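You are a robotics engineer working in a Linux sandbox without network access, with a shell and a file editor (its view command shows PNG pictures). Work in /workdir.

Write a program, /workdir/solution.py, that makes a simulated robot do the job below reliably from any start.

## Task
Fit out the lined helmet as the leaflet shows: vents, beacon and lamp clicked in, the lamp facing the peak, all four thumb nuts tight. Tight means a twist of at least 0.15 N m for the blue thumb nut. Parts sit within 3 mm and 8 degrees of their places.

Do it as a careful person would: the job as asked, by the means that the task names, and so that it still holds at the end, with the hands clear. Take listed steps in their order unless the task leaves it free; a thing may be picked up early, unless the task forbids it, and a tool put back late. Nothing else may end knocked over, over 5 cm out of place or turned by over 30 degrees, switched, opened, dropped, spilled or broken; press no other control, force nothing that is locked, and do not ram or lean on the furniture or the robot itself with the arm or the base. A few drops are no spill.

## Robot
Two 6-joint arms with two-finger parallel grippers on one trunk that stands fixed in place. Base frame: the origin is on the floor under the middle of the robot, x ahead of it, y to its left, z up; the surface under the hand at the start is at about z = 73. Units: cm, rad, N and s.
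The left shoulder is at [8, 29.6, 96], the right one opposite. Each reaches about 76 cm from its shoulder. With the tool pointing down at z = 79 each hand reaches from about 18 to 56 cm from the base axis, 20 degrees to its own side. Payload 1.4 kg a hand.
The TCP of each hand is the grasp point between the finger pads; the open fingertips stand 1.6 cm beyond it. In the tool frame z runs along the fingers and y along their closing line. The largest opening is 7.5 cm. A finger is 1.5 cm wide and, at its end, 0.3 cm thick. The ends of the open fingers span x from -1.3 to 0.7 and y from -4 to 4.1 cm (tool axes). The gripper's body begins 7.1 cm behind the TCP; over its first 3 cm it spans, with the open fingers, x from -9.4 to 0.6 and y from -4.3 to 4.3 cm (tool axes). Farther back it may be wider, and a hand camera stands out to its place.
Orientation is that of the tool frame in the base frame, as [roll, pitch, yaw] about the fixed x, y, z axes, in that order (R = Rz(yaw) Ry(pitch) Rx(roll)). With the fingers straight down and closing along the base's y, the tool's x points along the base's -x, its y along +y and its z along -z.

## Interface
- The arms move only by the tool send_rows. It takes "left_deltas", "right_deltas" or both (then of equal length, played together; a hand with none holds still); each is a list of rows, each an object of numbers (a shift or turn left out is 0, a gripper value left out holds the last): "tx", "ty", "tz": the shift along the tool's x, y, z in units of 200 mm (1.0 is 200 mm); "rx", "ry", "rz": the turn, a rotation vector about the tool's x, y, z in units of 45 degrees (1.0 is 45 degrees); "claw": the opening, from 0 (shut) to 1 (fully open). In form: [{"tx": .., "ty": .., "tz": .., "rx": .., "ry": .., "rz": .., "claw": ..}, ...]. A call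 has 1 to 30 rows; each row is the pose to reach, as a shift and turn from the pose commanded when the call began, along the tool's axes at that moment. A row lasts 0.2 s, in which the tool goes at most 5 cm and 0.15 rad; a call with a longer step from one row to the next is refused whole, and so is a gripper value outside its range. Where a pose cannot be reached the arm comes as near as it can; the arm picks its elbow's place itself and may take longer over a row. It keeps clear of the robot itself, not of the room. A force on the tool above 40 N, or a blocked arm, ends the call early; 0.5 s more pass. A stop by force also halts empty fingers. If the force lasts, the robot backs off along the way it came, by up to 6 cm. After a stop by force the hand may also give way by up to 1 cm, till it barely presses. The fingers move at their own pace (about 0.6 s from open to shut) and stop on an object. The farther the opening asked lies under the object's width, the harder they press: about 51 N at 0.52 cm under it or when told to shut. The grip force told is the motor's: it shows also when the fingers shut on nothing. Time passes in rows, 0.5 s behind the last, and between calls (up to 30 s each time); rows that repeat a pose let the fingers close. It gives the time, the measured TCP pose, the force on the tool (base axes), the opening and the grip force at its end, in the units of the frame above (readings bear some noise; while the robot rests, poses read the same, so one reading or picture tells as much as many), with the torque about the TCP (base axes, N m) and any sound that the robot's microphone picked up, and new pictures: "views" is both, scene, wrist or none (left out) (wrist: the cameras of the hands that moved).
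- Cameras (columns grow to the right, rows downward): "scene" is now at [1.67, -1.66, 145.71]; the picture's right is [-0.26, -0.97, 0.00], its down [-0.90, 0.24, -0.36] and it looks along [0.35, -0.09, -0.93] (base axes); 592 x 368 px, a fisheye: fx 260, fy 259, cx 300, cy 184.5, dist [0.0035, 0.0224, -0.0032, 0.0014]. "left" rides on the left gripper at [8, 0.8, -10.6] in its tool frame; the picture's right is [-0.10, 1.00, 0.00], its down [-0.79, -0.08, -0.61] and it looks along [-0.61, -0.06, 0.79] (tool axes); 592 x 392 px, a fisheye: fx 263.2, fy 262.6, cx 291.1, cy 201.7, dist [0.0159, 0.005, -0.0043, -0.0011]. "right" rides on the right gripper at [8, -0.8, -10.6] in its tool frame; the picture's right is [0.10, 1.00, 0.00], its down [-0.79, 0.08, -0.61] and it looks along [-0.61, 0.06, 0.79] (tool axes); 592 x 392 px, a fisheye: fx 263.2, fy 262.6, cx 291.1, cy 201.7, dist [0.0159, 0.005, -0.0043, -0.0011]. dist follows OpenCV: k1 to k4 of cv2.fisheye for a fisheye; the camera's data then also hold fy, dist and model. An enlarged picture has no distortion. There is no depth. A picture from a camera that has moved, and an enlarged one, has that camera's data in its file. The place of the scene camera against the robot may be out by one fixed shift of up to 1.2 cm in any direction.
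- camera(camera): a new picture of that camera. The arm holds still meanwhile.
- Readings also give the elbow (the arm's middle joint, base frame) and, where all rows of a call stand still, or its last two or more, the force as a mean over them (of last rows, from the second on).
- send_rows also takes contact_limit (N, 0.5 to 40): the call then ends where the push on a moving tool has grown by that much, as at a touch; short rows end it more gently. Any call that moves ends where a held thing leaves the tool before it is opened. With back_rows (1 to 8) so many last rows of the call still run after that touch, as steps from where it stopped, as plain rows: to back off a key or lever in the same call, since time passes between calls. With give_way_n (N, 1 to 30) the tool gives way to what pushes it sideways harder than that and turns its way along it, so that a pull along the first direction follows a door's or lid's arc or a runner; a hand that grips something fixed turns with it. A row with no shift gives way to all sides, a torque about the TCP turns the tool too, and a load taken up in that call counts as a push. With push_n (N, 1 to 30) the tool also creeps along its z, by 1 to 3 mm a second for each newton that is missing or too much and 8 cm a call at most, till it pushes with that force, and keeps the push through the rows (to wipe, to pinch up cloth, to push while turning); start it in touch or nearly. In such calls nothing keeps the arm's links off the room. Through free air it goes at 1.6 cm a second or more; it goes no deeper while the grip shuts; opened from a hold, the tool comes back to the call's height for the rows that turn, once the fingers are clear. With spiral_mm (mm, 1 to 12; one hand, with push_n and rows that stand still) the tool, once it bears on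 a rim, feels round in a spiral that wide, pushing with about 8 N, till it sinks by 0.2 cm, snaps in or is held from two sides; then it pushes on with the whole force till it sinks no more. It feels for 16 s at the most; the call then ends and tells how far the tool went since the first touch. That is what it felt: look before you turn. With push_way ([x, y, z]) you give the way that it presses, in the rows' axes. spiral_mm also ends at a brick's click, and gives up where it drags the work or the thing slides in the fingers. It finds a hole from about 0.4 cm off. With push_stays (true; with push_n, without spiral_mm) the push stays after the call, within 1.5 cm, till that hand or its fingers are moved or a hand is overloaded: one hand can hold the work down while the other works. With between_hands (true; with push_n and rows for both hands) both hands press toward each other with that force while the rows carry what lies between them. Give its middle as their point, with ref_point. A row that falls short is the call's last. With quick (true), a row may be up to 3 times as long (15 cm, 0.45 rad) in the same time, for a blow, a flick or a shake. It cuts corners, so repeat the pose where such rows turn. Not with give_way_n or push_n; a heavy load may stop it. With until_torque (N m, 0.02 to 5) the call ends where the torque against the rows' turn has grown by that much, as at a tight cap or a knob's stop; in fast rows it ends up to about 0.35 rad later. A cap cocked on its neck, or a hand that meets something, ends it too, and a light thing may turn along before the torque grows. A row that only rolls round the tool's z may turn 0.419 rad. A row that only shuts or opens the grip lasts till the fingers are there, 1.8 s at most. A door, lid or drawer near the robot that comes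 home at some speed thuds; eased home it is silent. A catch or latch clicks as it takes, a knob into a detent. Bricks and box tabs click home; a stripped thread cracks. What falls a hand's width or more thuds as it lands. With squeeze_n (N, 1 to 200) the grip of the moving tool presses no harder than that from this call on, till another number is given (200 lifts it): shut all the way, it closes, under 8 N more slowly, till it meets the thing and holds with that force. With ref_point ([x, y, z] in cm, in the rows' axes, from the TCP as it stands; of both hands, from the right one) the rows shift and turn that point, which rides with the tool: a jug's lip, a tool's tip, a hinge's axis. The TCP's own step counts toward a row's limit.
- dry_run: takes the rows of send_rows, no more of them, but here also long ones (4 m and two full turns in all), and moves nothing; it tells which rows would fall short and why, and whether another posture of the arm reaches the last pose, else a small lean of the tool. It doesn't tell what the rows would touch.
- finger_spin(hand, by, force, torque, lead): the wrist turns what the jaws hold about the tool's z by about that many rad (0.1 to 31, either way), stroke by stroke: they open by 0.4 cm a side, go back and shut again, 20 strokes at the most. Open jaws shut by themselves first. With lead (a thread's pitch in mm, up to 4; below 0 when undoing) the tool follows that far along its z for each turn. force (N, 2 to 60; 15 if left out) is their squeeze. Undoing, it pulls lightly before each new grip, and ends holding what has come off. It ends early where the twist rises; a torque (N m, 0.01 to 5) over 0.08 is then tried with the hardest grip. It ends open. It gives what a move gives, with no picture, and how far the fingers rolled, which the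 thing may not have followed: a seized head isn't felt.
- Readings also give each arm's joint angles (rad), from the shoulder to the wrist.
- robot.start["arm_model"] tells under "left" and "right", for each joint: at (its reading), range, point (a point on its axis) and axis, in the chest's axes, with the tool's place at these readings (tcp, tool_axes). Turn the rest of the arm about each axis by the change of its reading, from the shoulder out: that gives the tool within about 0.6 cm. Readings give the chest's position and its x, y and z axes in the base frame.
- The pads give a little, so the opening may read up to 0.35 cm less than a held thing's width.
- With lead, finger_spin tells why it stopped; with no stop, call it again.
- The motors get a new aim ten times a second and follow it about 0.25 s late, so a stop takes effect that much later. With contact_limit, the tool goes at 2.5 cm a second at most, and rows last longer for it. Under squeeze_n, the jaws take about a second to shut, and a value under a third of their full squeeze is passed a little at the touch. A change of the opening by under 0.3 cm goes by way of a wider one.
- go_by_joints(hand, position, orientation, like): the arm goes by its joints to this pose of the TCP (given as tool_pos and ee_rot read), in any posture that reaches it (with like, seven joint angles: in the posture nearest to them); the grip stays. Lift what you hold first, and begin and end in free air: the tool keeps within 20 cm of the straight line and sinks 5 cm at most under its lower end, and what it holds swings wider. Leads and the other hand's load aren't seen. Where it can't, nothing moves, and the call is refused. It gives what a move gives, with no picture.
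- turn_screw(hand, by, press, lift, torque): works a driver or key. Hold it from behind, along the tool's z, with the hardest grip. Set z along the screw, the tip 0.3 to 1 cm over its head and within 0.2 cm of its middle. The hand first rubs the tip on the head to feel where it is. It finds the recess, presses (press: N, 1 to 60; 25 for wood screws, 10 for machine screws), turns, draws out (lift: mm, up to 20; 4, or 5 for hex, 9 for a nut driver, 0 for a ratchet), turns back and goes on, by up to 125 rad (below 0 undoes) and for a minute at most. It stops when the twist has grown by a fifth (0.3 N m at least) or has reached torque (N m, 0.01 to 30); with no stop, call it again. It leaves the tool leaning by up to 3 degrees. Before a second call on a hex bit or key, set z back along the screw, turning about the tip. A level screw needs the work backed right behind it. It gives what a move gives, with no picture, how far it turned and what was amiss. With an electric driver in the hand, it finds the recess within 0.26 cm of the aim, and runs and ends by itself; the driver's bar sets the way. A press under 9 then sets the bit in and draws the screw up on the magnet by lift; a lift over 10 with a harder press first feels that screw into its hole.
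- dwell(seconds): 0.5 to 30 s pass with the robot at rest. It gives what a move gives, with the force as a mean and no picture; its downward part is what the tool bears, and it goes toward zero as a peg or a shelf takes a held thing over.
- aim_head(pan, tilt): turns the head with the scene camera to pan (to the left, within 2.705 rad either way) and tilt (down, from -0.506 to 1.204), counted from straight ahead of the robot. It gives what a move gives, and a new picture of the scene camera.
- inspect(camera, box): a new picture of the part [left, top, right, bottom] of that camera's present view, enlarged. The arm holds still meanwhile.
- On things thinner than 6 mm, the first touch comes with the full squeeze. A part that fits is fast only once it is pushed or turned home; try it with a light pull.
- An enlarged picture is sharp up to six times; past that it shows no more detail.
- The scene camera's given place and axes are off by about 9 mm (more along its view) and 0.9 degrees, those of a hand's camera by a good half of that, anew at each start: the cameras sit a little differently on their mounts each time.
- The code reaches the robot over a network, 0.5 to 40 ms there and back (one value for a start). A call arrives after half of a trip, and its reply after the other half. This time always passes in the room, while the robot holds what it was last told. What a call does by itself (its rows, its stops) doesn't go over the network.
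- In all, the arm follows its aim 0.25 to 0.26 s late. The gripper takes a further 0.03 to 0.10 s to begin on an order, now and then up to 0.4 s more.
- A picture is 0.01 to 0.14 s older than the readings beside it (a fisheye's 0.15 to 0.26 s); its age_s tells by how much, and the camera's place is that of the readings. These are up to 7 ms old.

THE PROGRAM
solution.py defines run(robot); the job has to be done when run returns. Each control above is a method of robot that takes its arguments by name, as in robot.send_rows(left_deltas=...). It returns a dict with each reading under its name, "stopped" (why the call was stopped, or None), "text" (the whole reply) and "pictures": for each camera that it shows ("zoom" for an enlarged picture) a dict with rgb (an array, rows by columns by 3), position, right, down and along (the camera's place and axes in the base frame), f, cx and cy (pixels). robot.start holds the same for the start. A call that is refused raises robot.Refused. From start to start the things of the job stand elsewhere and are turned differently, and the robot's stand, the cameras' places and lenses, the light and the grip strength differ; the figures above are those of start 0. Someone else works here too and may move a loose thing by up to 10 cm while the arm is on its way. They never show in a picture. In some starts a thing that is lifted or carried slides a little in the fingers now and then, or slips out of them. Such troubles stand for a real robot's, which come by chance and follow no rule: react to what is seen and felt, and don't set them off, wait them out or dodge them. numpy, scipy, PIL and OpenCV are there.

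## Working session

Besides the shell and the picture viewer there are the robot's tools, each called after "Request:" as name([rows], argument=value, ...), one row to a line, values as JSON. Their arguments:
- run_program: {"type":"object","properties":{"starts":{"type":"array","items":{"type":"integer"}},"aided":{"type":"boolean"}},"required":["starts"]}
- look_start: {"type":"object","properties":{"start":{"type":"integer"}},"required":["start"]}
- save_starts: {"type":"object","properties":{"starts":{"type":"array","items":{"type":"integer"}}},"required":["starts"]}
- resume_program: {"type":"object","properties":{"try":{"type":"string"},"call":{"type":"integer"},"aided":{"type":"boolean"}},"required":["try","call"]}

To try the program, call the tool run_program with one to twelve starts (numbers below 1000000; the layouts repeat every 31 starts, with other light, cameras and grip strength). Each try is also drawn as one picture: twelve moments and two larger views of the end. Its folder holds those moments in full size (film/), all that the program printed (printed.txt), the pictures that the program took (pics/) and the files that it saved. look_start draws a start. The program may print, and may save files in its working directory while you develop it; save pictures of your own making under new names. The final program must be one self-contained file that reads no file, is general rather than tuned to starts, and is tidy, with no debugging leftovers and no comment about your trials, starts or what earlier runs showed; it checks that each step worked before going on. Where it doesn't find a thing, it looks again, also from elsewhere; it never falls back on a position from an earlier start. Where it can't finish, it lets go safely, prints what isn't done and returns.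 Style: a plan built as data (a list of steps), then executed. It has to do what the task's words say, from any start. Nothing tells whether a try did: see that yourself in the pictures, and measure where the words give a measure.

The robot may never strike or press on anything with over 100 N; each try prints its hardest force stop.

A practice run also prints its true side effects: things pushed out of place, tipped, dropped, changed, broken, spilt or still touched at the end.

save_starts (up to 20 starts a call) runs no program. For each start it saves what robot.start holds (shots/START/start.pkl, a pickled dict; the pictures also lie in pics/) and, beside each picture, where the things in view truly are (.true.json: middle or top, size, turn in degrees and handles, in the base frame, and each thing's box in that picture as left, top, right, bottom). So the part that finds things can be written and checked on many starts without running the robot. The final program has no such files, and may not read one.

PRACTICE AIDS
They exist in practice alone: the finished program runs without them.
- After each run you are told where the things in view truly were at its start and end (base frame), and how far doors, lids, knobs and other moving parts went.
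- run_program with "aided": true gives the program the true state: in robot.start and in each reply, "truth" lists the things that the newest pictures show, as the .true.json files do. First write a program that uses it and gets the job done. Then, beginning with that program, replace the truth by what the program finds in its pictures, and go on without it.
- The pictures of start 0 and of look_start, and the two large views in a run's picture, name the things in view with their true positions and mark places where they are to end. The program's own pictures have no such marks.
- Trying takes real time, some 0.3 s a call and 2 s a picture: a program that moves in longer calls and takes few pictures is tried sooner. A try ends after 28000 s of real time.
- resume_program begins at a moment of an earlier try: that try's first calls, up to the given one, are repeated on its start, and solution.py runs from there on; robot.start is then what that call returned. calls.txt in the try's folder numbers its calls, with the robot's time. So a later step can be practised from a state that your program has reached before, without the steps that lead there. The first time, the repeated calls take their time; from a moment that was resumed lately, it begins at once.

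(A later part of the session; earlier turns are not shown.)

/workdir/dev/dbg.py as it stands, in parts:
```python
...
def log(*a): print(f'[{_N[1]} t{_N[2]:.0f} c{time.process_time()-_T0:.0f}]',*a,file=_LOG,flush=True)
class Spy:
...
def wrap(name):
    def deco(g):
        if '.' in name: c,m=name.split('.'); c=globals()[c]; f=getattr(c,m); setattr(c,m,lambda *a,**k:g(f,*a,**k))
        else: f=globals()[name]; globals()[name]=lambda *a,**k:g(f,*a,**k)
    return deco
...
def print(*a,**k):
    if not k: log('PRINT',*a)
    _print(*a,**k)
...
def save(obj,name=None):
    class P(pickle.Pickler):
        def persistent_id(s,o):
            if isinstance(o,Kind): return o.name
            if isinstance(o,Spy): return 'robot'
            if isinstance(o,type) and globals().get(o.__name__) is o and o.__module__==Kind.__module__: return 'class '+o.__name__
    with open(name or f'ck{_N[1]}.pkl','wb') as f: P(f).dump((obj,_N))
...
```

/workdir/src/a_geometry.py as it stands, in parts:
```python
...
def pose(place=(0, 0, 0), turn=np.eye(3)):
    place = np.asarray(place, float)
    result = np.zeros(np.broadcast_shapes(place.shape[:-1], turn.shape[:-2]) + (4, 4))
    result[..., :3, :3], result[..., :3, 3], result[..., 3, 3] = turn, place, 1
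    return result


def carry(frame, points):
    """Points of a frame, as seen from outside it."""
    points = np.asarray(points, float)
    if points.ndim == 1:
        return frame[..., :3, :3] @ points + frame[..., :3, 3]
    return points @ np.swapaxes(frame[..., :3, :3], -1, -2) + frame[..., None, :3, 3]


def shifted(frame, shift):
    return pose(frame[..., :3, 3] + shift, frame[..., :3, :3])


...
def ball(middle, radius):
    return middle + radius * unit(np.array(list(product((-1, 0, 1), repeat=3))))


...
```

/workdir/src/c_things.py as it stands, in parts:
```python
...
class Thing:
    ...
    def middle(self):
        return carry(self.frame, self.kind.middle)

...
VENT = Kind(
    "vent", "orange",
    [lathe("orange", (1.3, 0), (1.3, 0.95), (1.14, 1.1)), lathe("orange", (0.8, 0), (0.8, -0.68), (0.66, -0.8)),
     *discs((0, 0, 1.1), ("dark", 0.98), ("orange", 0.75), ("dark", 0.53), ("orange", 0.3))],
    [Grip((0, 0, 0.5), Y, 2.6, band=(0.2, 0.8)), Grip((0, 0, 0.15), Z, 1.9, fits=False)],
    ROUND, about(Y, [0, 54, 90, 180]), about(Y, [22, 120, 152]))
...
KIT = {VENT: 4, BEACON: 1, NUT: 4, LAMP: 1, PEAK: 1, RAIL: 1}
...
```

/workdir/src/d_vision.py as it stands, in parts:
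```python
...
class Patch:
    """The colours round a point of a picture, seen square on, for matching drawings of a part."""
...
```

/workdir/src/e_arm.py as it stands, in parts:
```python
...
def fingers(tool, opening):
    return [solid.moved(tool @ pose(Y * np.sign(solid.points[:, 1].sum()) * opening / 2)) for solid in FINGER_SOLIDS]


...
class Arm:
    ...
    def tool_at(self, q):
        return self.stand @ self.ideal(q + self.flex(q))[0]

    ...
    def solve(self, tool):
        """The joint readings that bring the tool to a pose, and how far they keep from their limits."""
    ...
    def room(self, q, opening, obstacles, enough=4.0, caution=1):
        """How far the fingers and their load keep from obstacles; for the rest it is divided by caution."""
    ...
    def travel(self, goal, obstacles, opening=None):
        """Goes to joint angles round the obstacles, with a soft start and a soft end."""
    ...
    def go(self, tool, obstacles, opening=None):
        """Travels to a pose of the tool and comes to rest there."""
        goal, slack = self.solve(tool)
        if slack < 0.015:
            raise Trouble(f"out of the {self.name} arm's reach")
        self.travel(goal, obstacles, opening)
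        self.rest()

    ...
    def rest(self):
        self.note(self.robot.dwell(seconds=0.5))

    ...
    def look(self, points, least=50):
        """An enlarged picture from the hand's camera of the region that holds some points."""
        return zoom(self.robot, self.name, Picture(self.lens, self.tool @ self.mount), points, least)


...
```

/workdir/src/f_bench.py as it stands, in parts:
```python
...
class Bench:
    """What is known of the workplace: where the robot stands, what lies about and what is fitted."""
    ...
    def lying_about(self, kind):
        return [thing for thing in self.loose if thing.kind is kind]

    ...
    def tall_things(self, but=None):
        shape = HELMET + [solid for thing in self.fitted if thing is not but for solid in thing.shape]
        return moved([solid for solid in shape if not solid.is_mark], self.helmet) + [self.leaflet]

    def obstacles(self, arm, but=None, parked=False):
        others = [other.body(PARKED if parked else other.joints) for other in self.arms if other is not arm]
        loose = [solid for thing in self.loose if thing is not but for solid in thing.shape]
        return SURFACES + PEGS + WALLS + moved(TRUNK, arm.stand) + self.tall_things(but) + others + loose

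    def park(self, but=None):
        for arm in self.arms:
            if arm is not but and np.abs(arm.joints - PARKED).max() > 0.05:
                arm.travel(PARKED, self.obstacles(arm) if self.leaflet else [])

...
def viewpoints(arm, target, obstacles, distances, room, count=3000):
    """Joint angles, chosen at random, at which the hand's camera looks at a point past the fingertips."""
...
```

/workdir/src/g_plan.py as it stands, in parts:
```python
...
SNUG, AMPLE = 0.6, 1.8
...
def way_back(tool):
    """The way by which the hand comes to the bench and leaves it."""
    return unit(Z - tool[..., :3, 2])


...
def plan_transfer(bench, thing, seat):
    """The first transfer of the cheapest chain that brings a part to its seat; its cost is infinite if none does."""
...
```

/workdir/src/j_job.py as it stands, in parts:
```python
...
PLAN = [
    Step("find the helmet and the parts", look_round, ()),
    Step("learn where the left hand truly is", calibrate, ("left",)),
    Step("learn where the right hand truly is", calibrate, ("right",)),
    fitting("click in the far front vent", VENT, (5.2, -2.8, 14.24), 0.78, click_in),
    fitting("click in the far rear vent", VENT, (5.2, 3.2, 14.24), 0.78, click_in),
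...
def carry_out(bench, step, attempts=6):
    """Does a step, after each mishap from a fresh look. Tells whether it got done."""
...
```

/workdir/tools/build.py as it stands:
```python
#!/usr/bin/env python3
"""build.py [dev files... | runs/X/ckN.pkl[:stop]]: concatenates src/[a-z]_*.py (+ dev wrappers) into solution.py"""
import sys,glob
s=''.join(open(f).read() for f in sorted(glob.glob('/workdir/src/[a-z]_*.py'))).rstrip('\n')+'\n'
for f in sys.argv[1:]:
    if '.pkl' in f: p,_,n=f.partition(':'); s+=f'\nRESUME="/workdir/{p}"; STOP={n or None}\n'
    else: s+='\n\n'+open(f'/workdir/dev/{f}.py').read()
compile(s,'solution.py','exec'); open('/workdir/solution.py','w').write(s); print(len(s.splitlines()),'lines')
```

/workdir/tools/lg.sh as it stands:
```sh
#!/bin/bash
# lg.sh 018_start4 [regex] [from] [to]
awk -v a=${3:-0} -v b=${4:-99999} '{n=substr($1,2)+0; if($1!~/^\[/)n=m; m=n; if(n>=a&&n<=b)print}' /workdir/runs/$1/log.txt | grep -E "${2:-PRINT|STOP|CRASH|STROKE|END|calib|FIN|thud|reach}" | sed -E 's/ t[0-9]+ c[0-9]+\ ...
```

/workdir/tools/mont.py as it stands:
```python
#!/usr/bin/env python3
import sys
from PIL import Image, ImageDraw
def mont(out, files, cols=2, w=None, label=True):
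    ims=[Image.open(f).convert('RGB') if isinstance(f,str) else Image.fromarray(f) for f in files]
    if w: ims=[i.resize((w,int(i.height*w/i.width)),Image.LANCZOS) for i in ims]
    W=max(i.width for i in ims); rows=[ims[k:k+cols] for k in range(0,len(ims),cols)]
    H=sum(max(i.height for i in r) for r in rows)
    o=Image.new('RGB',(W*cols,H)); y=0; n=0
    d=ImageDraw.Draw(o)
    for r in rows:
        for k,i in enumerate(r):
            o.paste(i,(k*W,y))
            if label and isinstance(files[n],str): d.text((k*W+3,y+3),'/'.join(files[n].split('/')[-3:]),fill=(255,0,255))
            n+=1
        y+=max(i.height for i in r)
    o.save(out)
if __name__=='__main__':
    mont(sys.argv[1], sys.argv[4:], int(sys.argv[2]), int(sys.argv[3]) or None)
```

```bash
cd /workdir && for s in 11 12 13 14 15; do echo "== $s"; W=130 tools/lg.sh 019_start$s 'PLAN|SEARCH|CRASH|PRINT'; done; cat tools/lay.py; ls runs/019_start1 | head -20
```

```text
== 11
[113] PLAN vent [-3.51 23.51 2.16] tilt 0 yaw 5 left w2.6 cost 1.8 pitch 40->40 seat vent [5.2 -2.8 14.4] tilt 0 yaw -60
[113] PLAN vent [17.05 33.4 1.3] tilt 90 yaw -100 left w2.6 cost 5.3 pitch 35->35 REST vent [-14.98 16.35 2.5] tilt 90 yaw -90
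[113] PLAN vent [-7.62 39.33 1.46] tilt 106 yaw -147 left w2.6 cost 4.5 pitch -11->41 REST vent [-12.2 -22.8 2.34] tilt 54 yaw -90
[113] PLAN vent [17.53 18.93 .97] tilt 179 yaw 173 left w2.6 cost 10.3 pitch 41->40 REST vent [-14.98 -3.22 2.16] tilt 180 yaw -16
[113] PLAN beacon [-1.23 38.9 1.7] tilt 0 yaw 0 left w2.8 cost .3 pitch 20->20 seat beacon [-0. 9.4 15.14] tilt 0 yaw 90
[113] PLAN nut [-13.71 -11.91 1.96] tilt 0 yaw -2 left w2.2 cost .4 pitch 25->25 seat nut [-0. 4.2 16.45] tilt 0 yaw -45
[113] PLAN nut [-8.71 -17.61 1.96] tilt 1 yaw -6 left w2.2 cost .7 pitch 30->30 seat nut [0. 4.2 16.45] tilt 0 yaw 30
[113] PLAN nut [-16.02 -18. 1.95] tilt 0 yaw 19 left w2.2 cost .4 pitch 25->25 seat nut [0. 4.2 16.45] tilt 0 yaw 60
[113] PLAN nut [12.17 -21.91 1.96] tilt 0 yaw 2 right w2.2 cost .9 pitch 30->30 seat nut [-0. 4.2 16.45] tilt 0 yaw -15
[113] PLAN lamp [-12.62 23.52 3.12] tilt 2 yaw 74 left w3.4 cost 2.1 pitch 39->40 seat lamp [0. -.2 16.88] tilt 0 yaw -90
[113] PLAN peak [4.15 -35.92 2.72] tilt 1 yaw -13 right w1.45 cost 3.2 pitch 6->5 REST peak [.83 -28.17 2.67] tilt 0 yaw 90
[113] PLAN rail [-8.54 -40.86 1.47] tilt 11 yaw -60 right w3.2 cost 1.5 pitch 30->40 seat rail [0. -0. 15.25] tilt 0 yaw 90
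== 12
[89] SEARCH vent
[113] SEARCH nut
[119] PLAN vent [-16.38 20. 2.16] tilt 0 yaw -5 right w2.6 cost .3 pitch -10->-10 seat vent [5.2 -2.8 14.4] tilt 0 yaw -45
[119] PLAN vent [14.51 10.62 .96] tilt 0 yaw -6 right w2.6 cost .7 pitch 25->25 seat vent [5.2 -2.8 14.4] tilt 0 yaw -30
[119] PLAN vent [14.61 30.71 .96] tilt 0 yaw 3 left w2.6 cost .9 pitch 30->30 seat vent [5.2 -2.8 14.4] tilt 0 yaw -60
[119] PLAN none vent [13.97 -5.87 1.05] tilt 9 yaw -7
[119] PLAN beacon [28.31 24.23 1.76] tilt 158 yaw -2 left w2.8 cost 4.6 pitch 48->-20 REST beacon [-9.29 16.22 2.6] tilt 90 yaw -1
[119] PLAN nut [-1.5 -39.02 1.97] tilt 1 yaw -90 right w2.2 cost .2 pitch 11->10 seat nut [0. 4.2 16.45] tilt 0 yaw -90
[119] PLAN nut [-16.36 -16.76 1.96] tilt 0 yaw 7 right w2.2 cost .3 pitch -10->-10 seat nut [0. 4.2 16.45] tilt 0 yaw -30
[119] PLAN none nut [-84.84 -171.7 -30.11] tilt 157 yaw 158
[119] PLAN nut [-18.07 -43.12 .76] tilt 1 yaw -60 right w2.2 cost .2 pitch 10->10 seat nut [0. 4.2 16.45] tilt 0 yaw -45
[119] PLAN lamp [-17.01 25.03 3.11] tilt 1 yaw -70 right w3.85 cost .5 pitch 0->-0 seat lamp [0. -.2 16.88] tilt 0 yaw -90
[119] PLAN peak [5.35 -27.03 2.74] tilt 1 yaw -167 right w1.45 cost 1.5 pitch -1->-0 seat peak [0. -12.7 14.47] tilt 0 yaw -90
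[119] PLAN rail [-5.51 -28.95 1.66] tilt 0 yaw 90 right w3.2 cost .4 pitch 5->5 seat rail [0. 0. 15.25] tilt 0 yaw -90
== 13
[87] SEARCH nut
[98] SEARCH nut
[116] PLAN vent [-13.32 23.97 2.16] tilt 0 yaw -6 left w2.6 cost .3 pitch 10->10 seat vent [5.2 -2.8 14.4] tilt 0 yaw -30
[116] PLAN vent [-.93 20.07 2.16] tilt 0 yaw 5 left w2.6 cost .2 pitch 10->10 seat vent [5.2 -2.8 14.4] tilt 0 yaw -150
[116] PLAN vent [-15.19 28.79 2.16] tilt 0 yaw 10 left w2.6 cost .5 pitch -10->-10 seat vent [5.2 -2.8 14.4] tilt 0 yaw -75
[116] PLAN vent [7.67 17.57 2.16] tilt 0 yaw -3 left w2.6 cost .2 pitch 10->10 seat vent [5.2 -2.8 14.4] tilt 0 yaw -105
[116] PLAN beacon [-16.24 35.13 2.91] tilt 1 yaw 73 left w2.8 cost .2 pitch -0->-0 seat beacon [0. 9.4 15.14] tilt 0 yaw 120
[116] PLAN nut [-.91 -42.2 .76] tilt 0 yaw -34 right w2.2 cost .5 pitch 25->25 seat nut [-0. 4.2 16.45] tilt 0 yaw -60
[116] PLAN nut [-16.31 -27.49 1.96] tilt 0 yaw -60 left w2.2 cost .3 pitch -10->-10 seat nut [-0. 4.2 16.45] tilt 0 yaw -15
[116] PLAN none nut [-21.26 -38.82 .76] tilt 0 yaw 141
[116] PLAN none nut [-20.19 -6.92 1.11] tilt 94 yaw 38
[116] PLAN lamp [15.47 32.17 1.92] tilt 1 yaw -86 left w3.4 cost .1 pitch 6->5 seat lamp [0. -.2 16.88] tilt 0 yaw -90
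[116] PLAN peak [5.92 -20.4 2.74] tilt 1 yaw -93 right w1.45 cost 1.6 pitch 9->10 seat peak [0. -12.7 14.47] tilt 0 yaw -90
[116] PLAN rail [-11.8 -39.39 1.65] tilt 0 yaw 42 right w3.2 cost 4.3 pitch -5->-5 REST rail [-10.28 -19.07 1.65] tilt 0 yaw -0
== 14
[112] PLAN vent [-2.83 23.15 2.92] tilt 90 yaw 123 left w2.6 cost 6.2 pitch 15->51 REST vent [-14.98 18.8 2.34] tilt 54 yaw -85
[112] PLAN vent [-6.73 18.47 2.16] tilt 179 yaw -175 left w2.6 cost 7.7 pitch 56->-35 REST vent [-14.98 9.01 2.5] tilt 90 yaw -30
[112] PLAN none vent [11.65 30.14 2.72] tilt 121 yaw -121
[112] PLAN none vent [16.32 9.13 1.31] tilt 83 yaw -21
[112] PLAN beacon [-3.78 34.57 2.91] tilt 1 yaw 3 left w2.8 cost 1.6 pitch 34->35 seat beacon [-0. 9.4 15.15] tilt 0 yaw 75
[112] PLAN nut [-15.35 -13.53 1.96] tilt 1 yaw -43 right w2.2 cost .9 pitch 29->30 seat nut [-0. 4.2 16.45] tilt 0 yaw -105
[112] PLAN nut [-11.05 -29.14 1.95] tilt 0 yaw -44 right w2.2 cost .9 pitch 30->30 seat nut [-0. 4.2 16.45] tilt 0 yaw 75
[112] PLAN nut [-9.06 -37.64 1.96] tilt 1 yaw -107 right w2.2 cost .9 pitch 29->30 seat nut [-0. 4.2 16.45] tilt 0 yaw 30
[112] PLAN nut [3.35 -36.54 1.96] tilt 0 yaw -55 right w2.2 cost 1.0 pitch 30->30 seat nut [-0. 4.2 16.45] tilt 0 yaw -45
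[112] PLAN lamp [-21.05 2.88 1.72] tilt 89 yaw -87 right w3.85 cost 4.8 pitch 59->-30 REST lamp [-13.57 -24.32 3.09] tilt 0 yaw 18
[112] PLAN peak [4.89 -28.22 2.72] tilt 1 yaw -90 right w4.9 cost 5.2 pitch 25->25 seat peak [0. -12.7 14.47] tilt 0 yaw -90
[112] PLAN none rail [-18.8 -34.18 1.28] tilt 14 yaw 112
== 15
[89] SEARCH vent
[113] PLAN vent [-14.33 25.79 2.16] tilt 0 yaw -7 left w2.6 cost .8 pitch 15->15 seat vent [5.2 -2.8 14.4] tilt 0 yaw -120
[113] PLAN vent [-15.06 34.97 2.16] tilt 0 yaw 9 left w2.6 cost 1.0 pitch -25->-25 seat vent [5.2 -2.8 14.4] tilt 0 yaw 150
[113] PLAN vent [-10.95 40.01 .96] tilt 1 yaw 7 left w2.6 cost .3 pitch 20->20 seat vent [5.2 -2.8 14.4] tilt 0 yaw -150
[113] PLAN none vent [13.82 -4.13 .96] tilt 0 yaw 5
[113] PLAN beacon [-1.45 37.57 1.71] tilt 0 yaw 150 left w2.8 cost .2 pitch 0->-0 seat beacon [0. 9.4 15.14] tilt 0 yaw -60
[113] PLAN nut [4.78 -21.93 1.96] tilt 0 yaw -87 right w2.2 cost .3 pitch 15->15 seat nut [0. 4.2 16.45] tilt 0 yaw -150
[113] PLAN nut [-.5 -24.12 1.96] tilt 1 yaw 5 right w2.2 cost .3 pitch 16->15 seat nut [-0. 4.2 16.45] tilt 0 yaw 60
[113] PLAN nut [-14.14 -16.23 1.96] tilt 1 yaw -6 left w2.2 cost .3 pitch 11->10 seat nut [0. 4.2 16.45] tilt 0 yaw 75
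[113] PLAN nut [-13.33 -10.02 1.96] tilt 1 yaw -29 left w2.2 cost .2 pitch 10->10 seat nut [0. 4.2 16.45] tilt 0 yaw 60
[113] PLAN lamp [-6.93 19.92 3.11] tilt 1 yaw 87 left w3.4 cost .8 pitch 9->10 seat lamp [0. -.2 16.88] tilt 0 yaw -90
[113] PLAN peak [5.84 -35. 2.74] tilt 1 yaw -158 right w1.45 cost 1.5 pitch 4->5 seat peak [0. -12.7 14.47] tilt 0 yaw -90
[113] PLAN rail [-5.72 -41.97 1.33] tilt 9 yaw -88 right w3.2 cost .0 pitch 6->15 seat rail [0. -0. 15.25] tilt 0 yaw 90
import json,glob
S={'vent plug':'V','red beacon':'B','blue thumb nut':'N','helmet lamp':'L','lamp rail':'R','helmet peak':'P','lined helmet':'H'}
for s in range(16):
    T={}
    for f in glob.glob(f'shots/{s}/pics/*.true.json'):
        for t in json.load(open(f))['things']: T[(t['name'],tuple(t['centre']))]=t
    o=[]
    for k in 'HVBLNRP':
        for t in T.values():
            if S.get(t['name'])==k: o.append(f"{k}{t['centre'][0]:.0f},{t['centre'][1]:.0f}"+(f"t{t['tilt']}" if t['tilt']>2 else '')+(f"y{t['yaw']:.0f}" if k in 'LP' else ''))
    print(s,' '.join(o))
calls.txt
ck112.pkl
film
film.png
log.txt
o000.jpg
o001.jpg
o002.jpg
o003.jpg
o004.jpg
o005.jpg
o006.jpg
o007.jpg
o008.jpg
o009.jpg
o010.jpg
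o011.jpg
o012.jpg
o013.jpg
o014.jpg
```

```bash
cd /workdir && python3 tools/lay.py; for s in 3 12; do echo == $s; W=110 tools/lg.sh 019_start$s 'locate thumb|SEARCH'; done; ls runs/019_start3/ | grep -v '^o'; ls runs/019_start3/pics | head -8
```

```text
0 H42,10 V26,42 V41,50 V45,28 V53,48 B57,18 L21,25t90y-119 N24,-33 N47,-11 N23,6 N51,-7 R43,-32t9 P48,-18y-90
1 H52,-5 V35,20 V69,7 V49,33 B49,27t42 L50,13y164 N32,-44 N38,-9 N32,-9 N34,-33 R44,-53 P60,-34y-169
2 H48,-5 V55,33 V64,-1 V64,17 V64,29t180 B34,21t90 L32,7y8 N26,-37 N32,-25 N31,-16 R38,-45 P50,-38y-178
3 H48,0 V34,27 V27,4t180 V37,21t54 B36,38 L30,22y-171 N28,-2 N27,-33 N44,-41t90 R33,-15 P52,-28y-90
4 H48,5 V46,43 V32,11 V39,41 V31,29 B41,22 L33,21y-46 N46,-34 N42,-36 N34,-6 N33,-40 R28,-14t14 P39,-20y-6
5 H48,10 V44,38 V30,30 V44,27 V27,15 B33,22 L60,45y23 N32,-26 N46,-8 N28,-21 N53,-8 R39,-38 P52,-18y-90
6 H42,-5 V39,26t54 V53,31 V32,26t15 V25,-6 B58,17 L30,34y-57 N42,-40 N30,-27 N37,-28 N24,-22t48 R44,-31 P30,-50y52
7 H48,5 V63,36 V30,17 V39,42t90 B54,46t100 L35,32y10 N32,-30 N40,-12 N29,-36 N40,-22 R52,-41 P52,-20y162
8 H42,-5 V31,24 V27,5 V45,30 V58,27 B31,14 L44,12y-171 N28,-12 N25,-47t90 N31,-51 N29,-46t90 R46,-44 P48,-33y-90
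9 H52,5 V45,26t54 V36,30 V44,41 B73,38t90 L32,17y-15 N38,-7 N33,-33 N46,-33 N36,-37 R54,-35t15 P55,-21y-46
10 H42,-5 V44,33 V55,29 V28,8 V29,27 B30,34t90 L52,14y-12 N25,-46 N46,-43 N32,-46 N35,-25 R22,-13 P47,-32y157
11 V45,40 V70,19t180 V70,33t90 V49,24 B51,39 L40,24y74 N44,-18 N36,-18 N39,-12 R44,-41t11 P57,-36y-13
12 H38,-10 V52,21 V51,-16 V21,10 V52,1 B66,14t158 L20,15y-69 N18,-42 N36,-49 N19,-53 N21,-27 R32,-39 P43,-37y-167
13 H38,10 V24,34 V22,39 V45,28 V37,30 B21,45 L53,42y-86 N17,3 N17,-28 N21,-18 N37,-32 R26,-29 P44,-10y-93
14 H58,-10 V69,20 V55,13t90 V74,-1 V50,8 B54,25 L36,-7t90y-87 N46,-39 N48,-48 N42,-24 N61,-46 R39,-44t14 P62,-38y-90
15 H38,0 V23,26 V27,40 V23,35 B36,38 L31,20y88 N24,-10 N42,-22 N37,-24 N23,-16 R32,-42t9 P43,-35y-158
== 3
[17] locate nut [-20.87 -33.16 1.22] tilt 83 yaw 135 sup .56 n59 o6
[18] locate nut [-3.92 -41.15 1.24] tilt 88 yaw -148 sup .79 n51 o7
[19] locate nut [-22.48 -35.36 -5.69] tilt 95 yaw 33 sup .38 n53 o8
[20] locate nut [-22.42 -35.51 -5.72] tilt 90 yaw -150 sup .48 n48 o9
[21] locate nut [-22.07 -21.51 -6.32] tilt 90 yaw 87 sup .53 n47 o10
[22] locate nut [5.06 -47.71 -114.34] tilt 104 yaw 1 sup .63 n38 o11
[23] locate nut [5. -47.54 -114.36] tilt 103 yaw 0 sup .62 n34 o12
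[24] locate nut [-19.09 -2.43 .78] tilt 92 yaw -23 sup .47 n61 o13
[25] locate nut [-22.26 -21.33 -6.12] tilt 90 yaw -136 sup .44 n52 o14
[26] locate nut [4.97 -47.58 -114.38] tilt 103 yaw 1 sup .59 n30 o15
[27] locate nut [5.02 -47.72 -114.33] tilt 104 yaw 7 sup .54 n32 o16
[28] locate nut [-22.27 32.34 -6.78] tilt 90 yaw 1 sup .56 n46 o17
[29] locate nut [-22.3 33.23 -6.54] tilt 84 yaw 14 sup .33 n53 o18
== 12
[16] locate nut [-16.31 -16.83 1.78] tilt 0 yaw 7 sup .94 n62 o5
[17] locate nut [-18.1 -43.02 .88] tilt 1 yaw -64 sup .94 n51 o6
[18] locate nut [-1.57 -38.92 2.11] tilt 1 yaw -90 sup .96 n54 o7
[89] SEARCH vent
[97] locate nut [-16.97 -44.28 .99] tilt 18 yaw -97 sup .22 n69 o32
[101] locate nut [-80.23 -160.88 -27.76] tilt 157 yaw 158 sup .34 n33 o33
[113] SEARCH nut
[119] locate nut [-18.09 -43.06 .83] tilt 1 yaw -60 sup .93 n51 o36
calls.txt
ck106.pkl
film
film.png
log.txt
pics
printed.txt
solution.py
000_left.json
000_left.png
000_right.json
000_right.png
000_scene.json
000_scene.png
006_scene.json
006_scene.png
```

```bash
cd /workdir && ls runs/019_start3/pics | grep png | head -20; python3 tools/mont.py /tmp/m.png 5 300 runs/019_start3/o00[6-9].jpg runs/019_start3/o01[0-7].jpg runs/019_start3/pics/008_scene.png runs/019_start12/pics/008_scene.png runs/019_start13/pics/008_scene.png
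```

```text
000_left.png
000_right.png
000_scene.png
006_scene.png
008_scene.png
009_zoom.png
010_zoom.png
011_zoom.png
012_zoom.png
013_zoom.png
014_zoom.png
015_zoom.png
016_zoom.png
017_zoom.png
018_zoom.png
019_zoom.png
021_zoom.png
022_zoom.png
023_zoom.png
024_zoom.png
```

View /tmp/m.png

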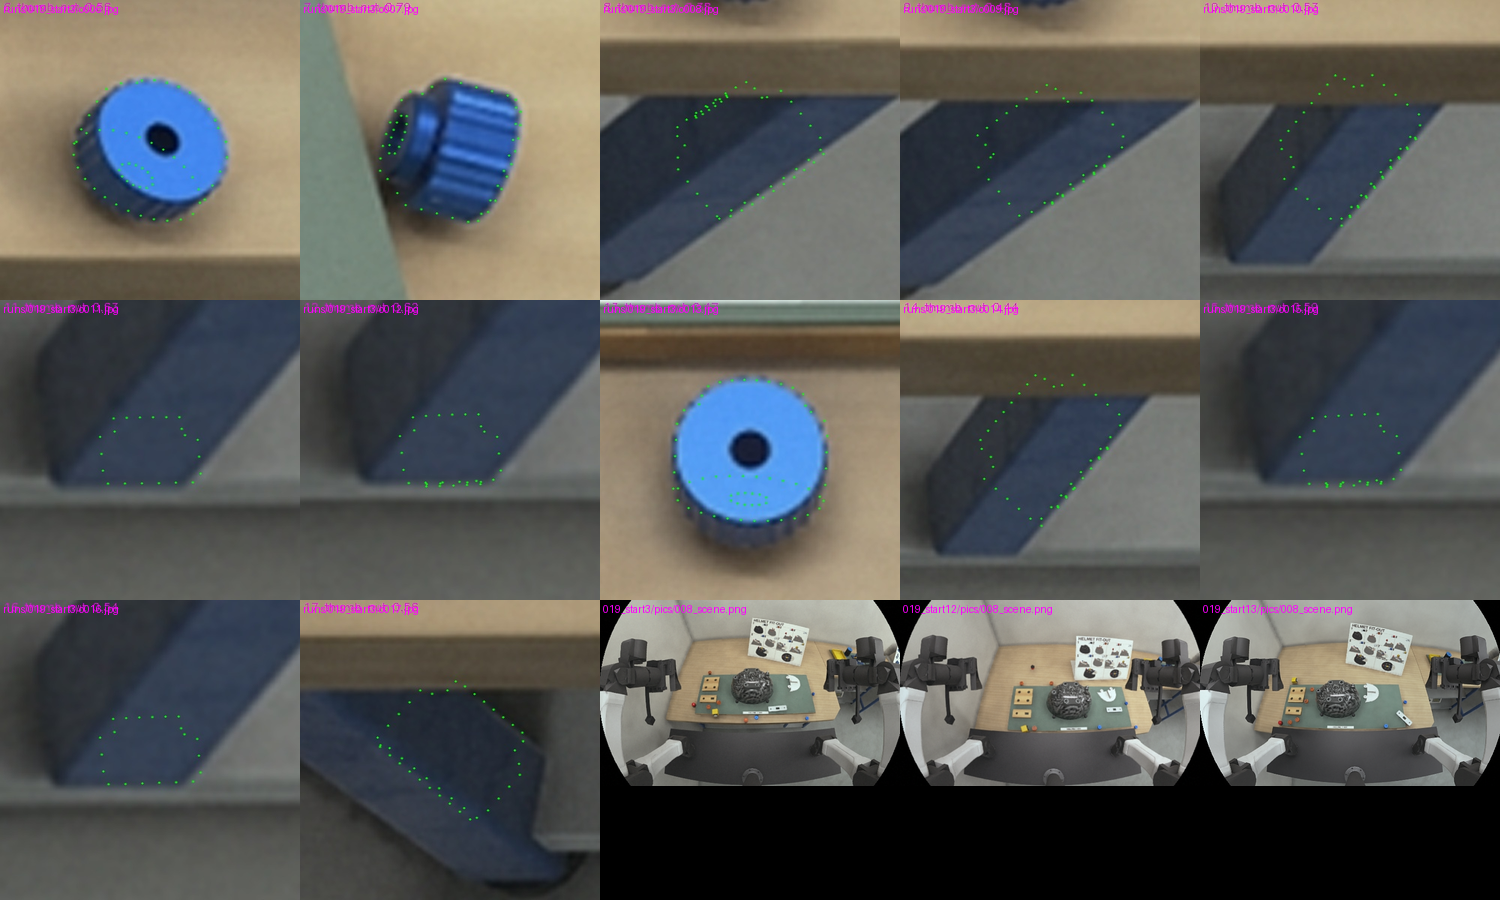

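```bash
cd /workdir && ls runs/018_start4/film runs/019_start13/film; python3 -c "
from PIL import Image
import glob
for f in sorted(glob.glob('runs/018_start4/film/*'))[:3]: print(f, Image.open(f).size)"; ls runs dev tools
```

```text
runs/018_start4/film:
00_0s.png
01_37s.png
02_87s.png
03_191s.png
04_311s.png
05_489s.png
06_671s.png
07_826s.png
08_1021s.png
09_1395s.png
10_1716s.png
11_2064s.png

runs/019_start13/film:
00_0s.png
01_8s.png
02_14s.png
03_32s.png
04_46s.png
05_58s.png
06_72s.png
07_83s.png
08_97s.png
09_122s.png
10_144s.png
11_155s.png
runs/018_start4/film/00_0s.png (640, 400)
runs/018_start4/film/01_37s.png (640, 400)
runs/018_start4/film/02_87s.png (640, 400)
dev:
dbg.py
t1.py
t2.py
t3.py
t4.py
t5.py
t6.py
t7.py
t8.py

runs:
002_start0
003_start0
003_start15
003_start3
003_start8
004_start15
004_start46
005_start0
005_start10
005_start3
006_start1
006_start9
007_start4
007_start8
008_start15
008_start3
009_start15
010_start15
011_start15
012_start15
013_start15
014_start15
015_start15
016_start15
017_start15
018_start15
018_start4
019_start1
019_start11
019_start12
019_start13
019_start14
019_start15
019_start2
019_start3
019_start7
019_start9

tools:
ba.py
ba2.py
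ba3.py
board.py
body.py
body2.py
build.py
cam.py
chroma.py
data.py
dims.py
ed.py
feas.py
fing.py
kin1.py
lay.py
lg.sh
lint.py
mont.py
off.py
plot.py
slice.py
stiff.py
stud.py
```

View /workdir/runs/018_start4/film.png

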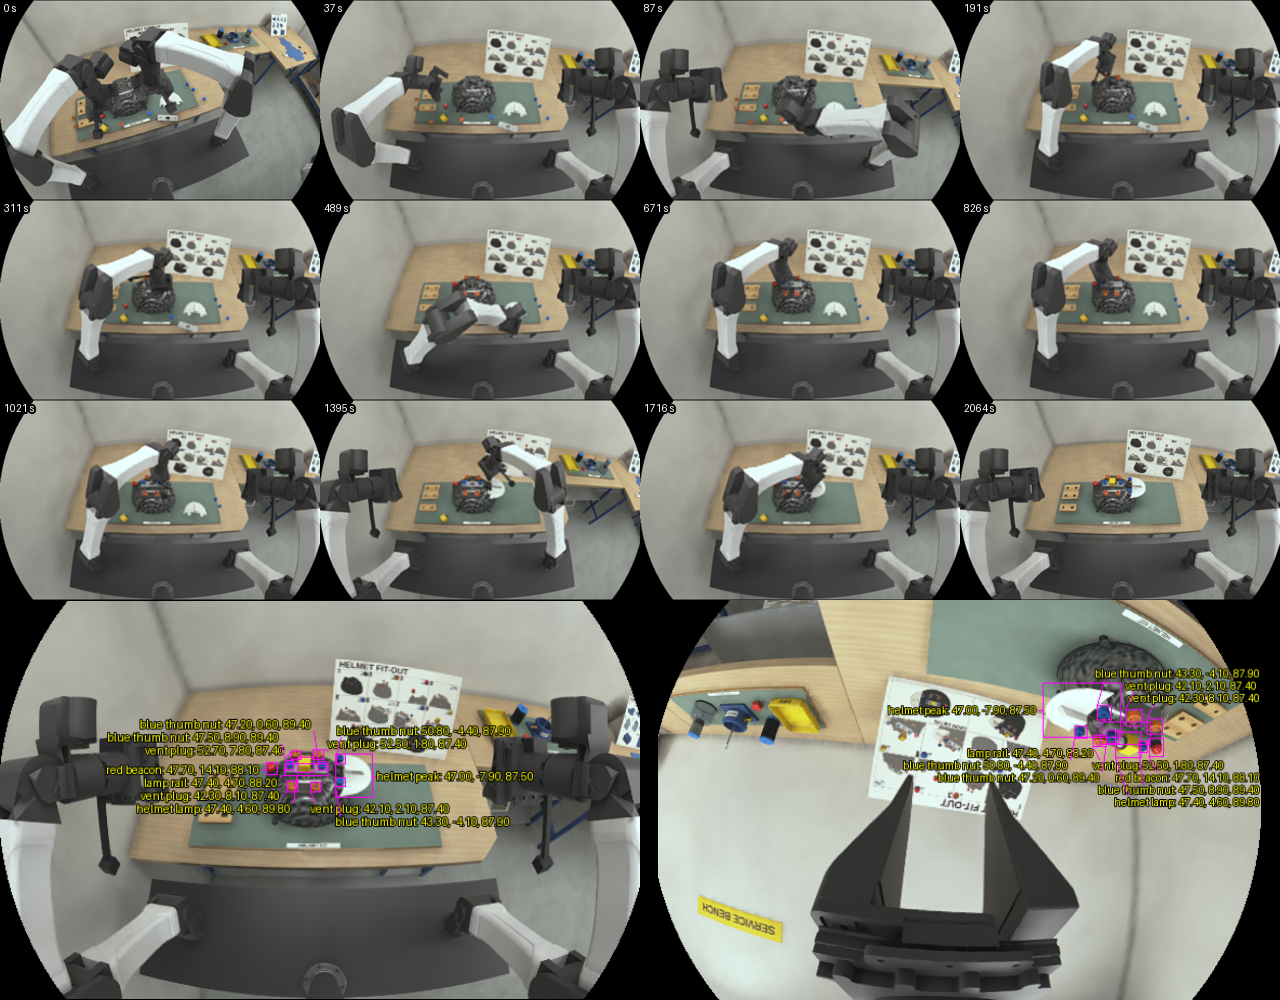

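```bash
cd /workdir && F=""; for s in 1 2 3 7 9 11 12 14; do for o in $(grep -E 'locate (vent|beacon)' runs/019_start$s/log.txt | grep -vE 'tilt [0-2] ' | sed 's/.* o//'); do F="$F runs/019_start$s/o$(printf %03d $o).jpg"; done; done; echo $F | wc -w; python3 tools/mont.py /tmp/m.png 8 200 $F
```

```text
27
```

View /tmp/m.png

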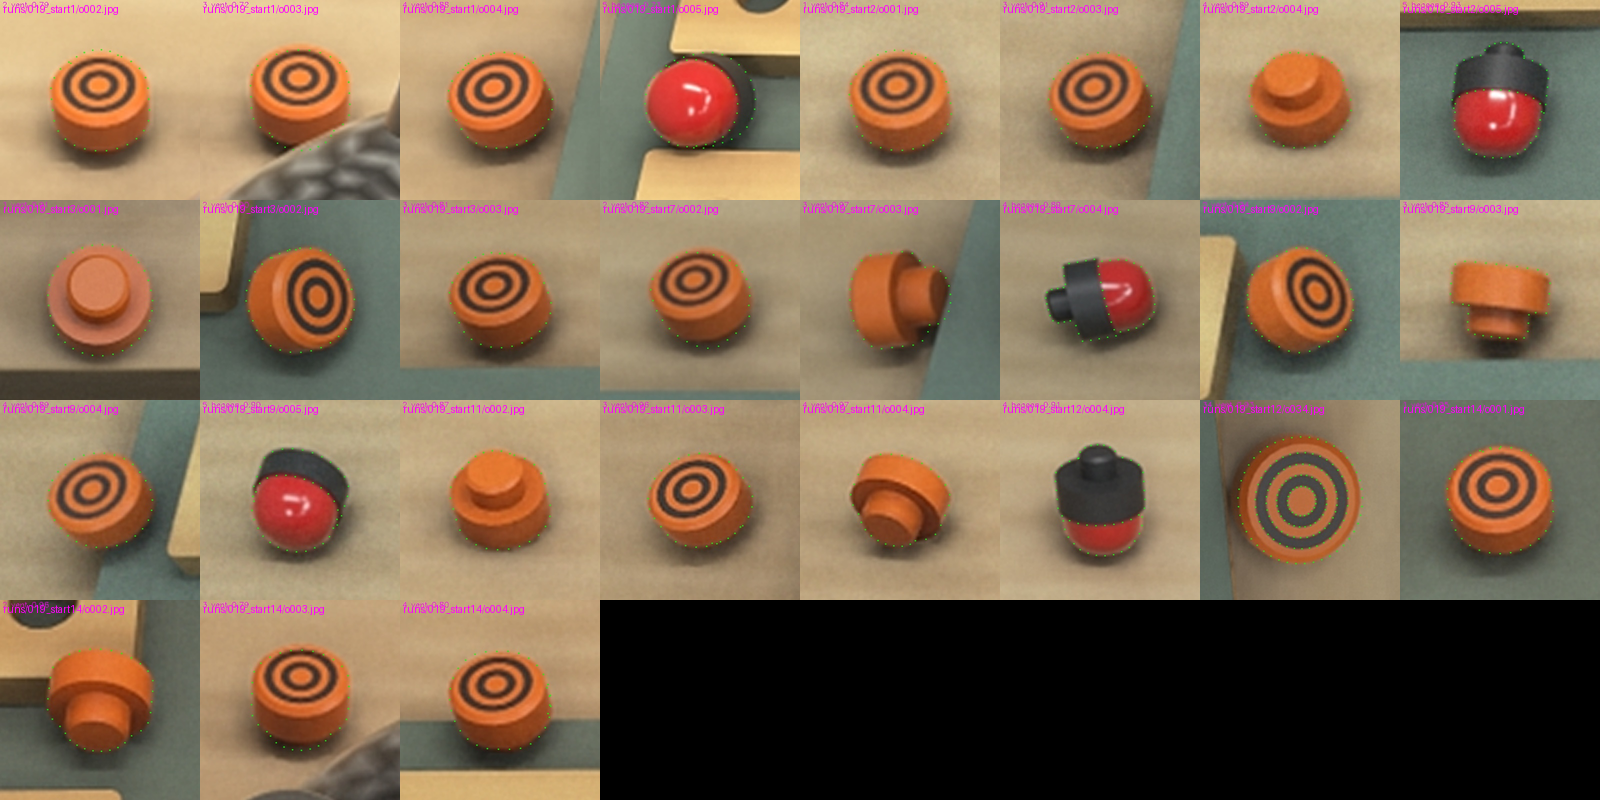

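```bash
cd /workdir
cat > dev/t9.py <<'E'
def run(robot):
    robot=Spy(robot); b=Bench(robot); S=[]
    @wrap('locate')
    def _(f,kind,pictures,point,search,blockers):
        S.append(dict(kind=kind,pictures=pictures,point=point,search=search,blockers=blockers,truth=robot.last.get('truth'),stand=b.stand)); return f(kind,pictures,point,search,blockers)
    @wrap('spots')
    def _(f,picture,kind,background):
        if kind is VENT: tiles.append((picture,background,robot.truth))
        return f(picture,kind,background)
    tiles=[]
    for step in PLAN[:3]:
        if not carry_out(b,step): return
    save((b,3))
    for k in KIT:
        s=[s.details[1] for s in PLAN[3:] if s.details[0] is k][0]
        for t in b.lying_about(k):
            try:
                if t.middle[2]<0: continue
                tr=plan_transfer(b,t,s)
                if np.isfinite(tr.cost):
                    arm,tool=tr.arm,t.frame@tr.grasp; tool=shifted(tool,4*way_back(tool)); w=tr.width+AMPLE
                else:
                    arm=b.arms[int(t.middle[1]<0)]; q,_=viewpoints(arm,t.middle,b.obstacles(arm,parked=True),(20,35),3)
                    if not len(q): continue
                    tool=arm.tool_at(q[0]); w=7.5
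                b.park(but=arm); arm.go(tool,b.obstacles(arm),w)
                p=arm.look(ball(t.middle,k.radius+1.5))
                S.append(dict(kind=k,pictures=[t.picture,p],point=t.middle,search=1.5,blockers=b.tall_things()+fingers(arm.tool,arm.opening),truth=robot.last.get('truth'),stand=b.stand))
            except (Trouble,robot.Refused) as e: log('PRINT',e)
    b.park(); save((S,tiles),'samples.pkl')
    if abs(b.stand[0,3]+37.5)<2:
        H=[]; arm=b.arms[0]; rnd=np.random.default_rng(int(abs(b.stand[1,3])*10))
        R=Rotation.random(6000,random_state=rnd).as_matrix(); c=carry(b.stand,(36,14,114.))
        T=pose(c-R@np.array([-2,0,-8.]),R); q,sl=arm.solve(T); q=q[sl>.1]; q=q[arm.room(q,7.5,b.obstacles(arm))>3]
        ch=[q[0]]
        while len(ch)<26: ch.append(q[norm(q[:,None]-ch,axis=2).min(1).argmax()])
        w=0 if b.stand[1,3]>5 else 3.4
        for q in sorted(ch,key=lambda q:q[5]):
            arm.travel(q,b.obstacles(arm),w); arm.rest(); H.append((b.look(ball(c,15)),arm.joints,arm.opening))
        V=[]
        for arm in b.arms:
            b.park(but=arm); q,st=viewpoints(arm,7*Z,b.obstacles(arm),(32,40),4,count=9000)
            ch=[q[st.argmin()]]; E=lambda q:(arm.tool_at(np.array(q))@arm.mount)[:,:3,3]
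            while len(ch)<4: ch.append(q[norm(E(q)[:,None]-E(ch),axis=2).min(1).argmax()])
            for q in ch:
                arm.travel(q,b.obstacles(arm),7.5); arm.rest(); V.append(arm.look(ball(6*Z,15)))
        b.park(); save((b,H,V),'shapes.pkl')
    log('FIN')
E
python3 tools/build.py dbg t9
```

```text
1906 lines
```

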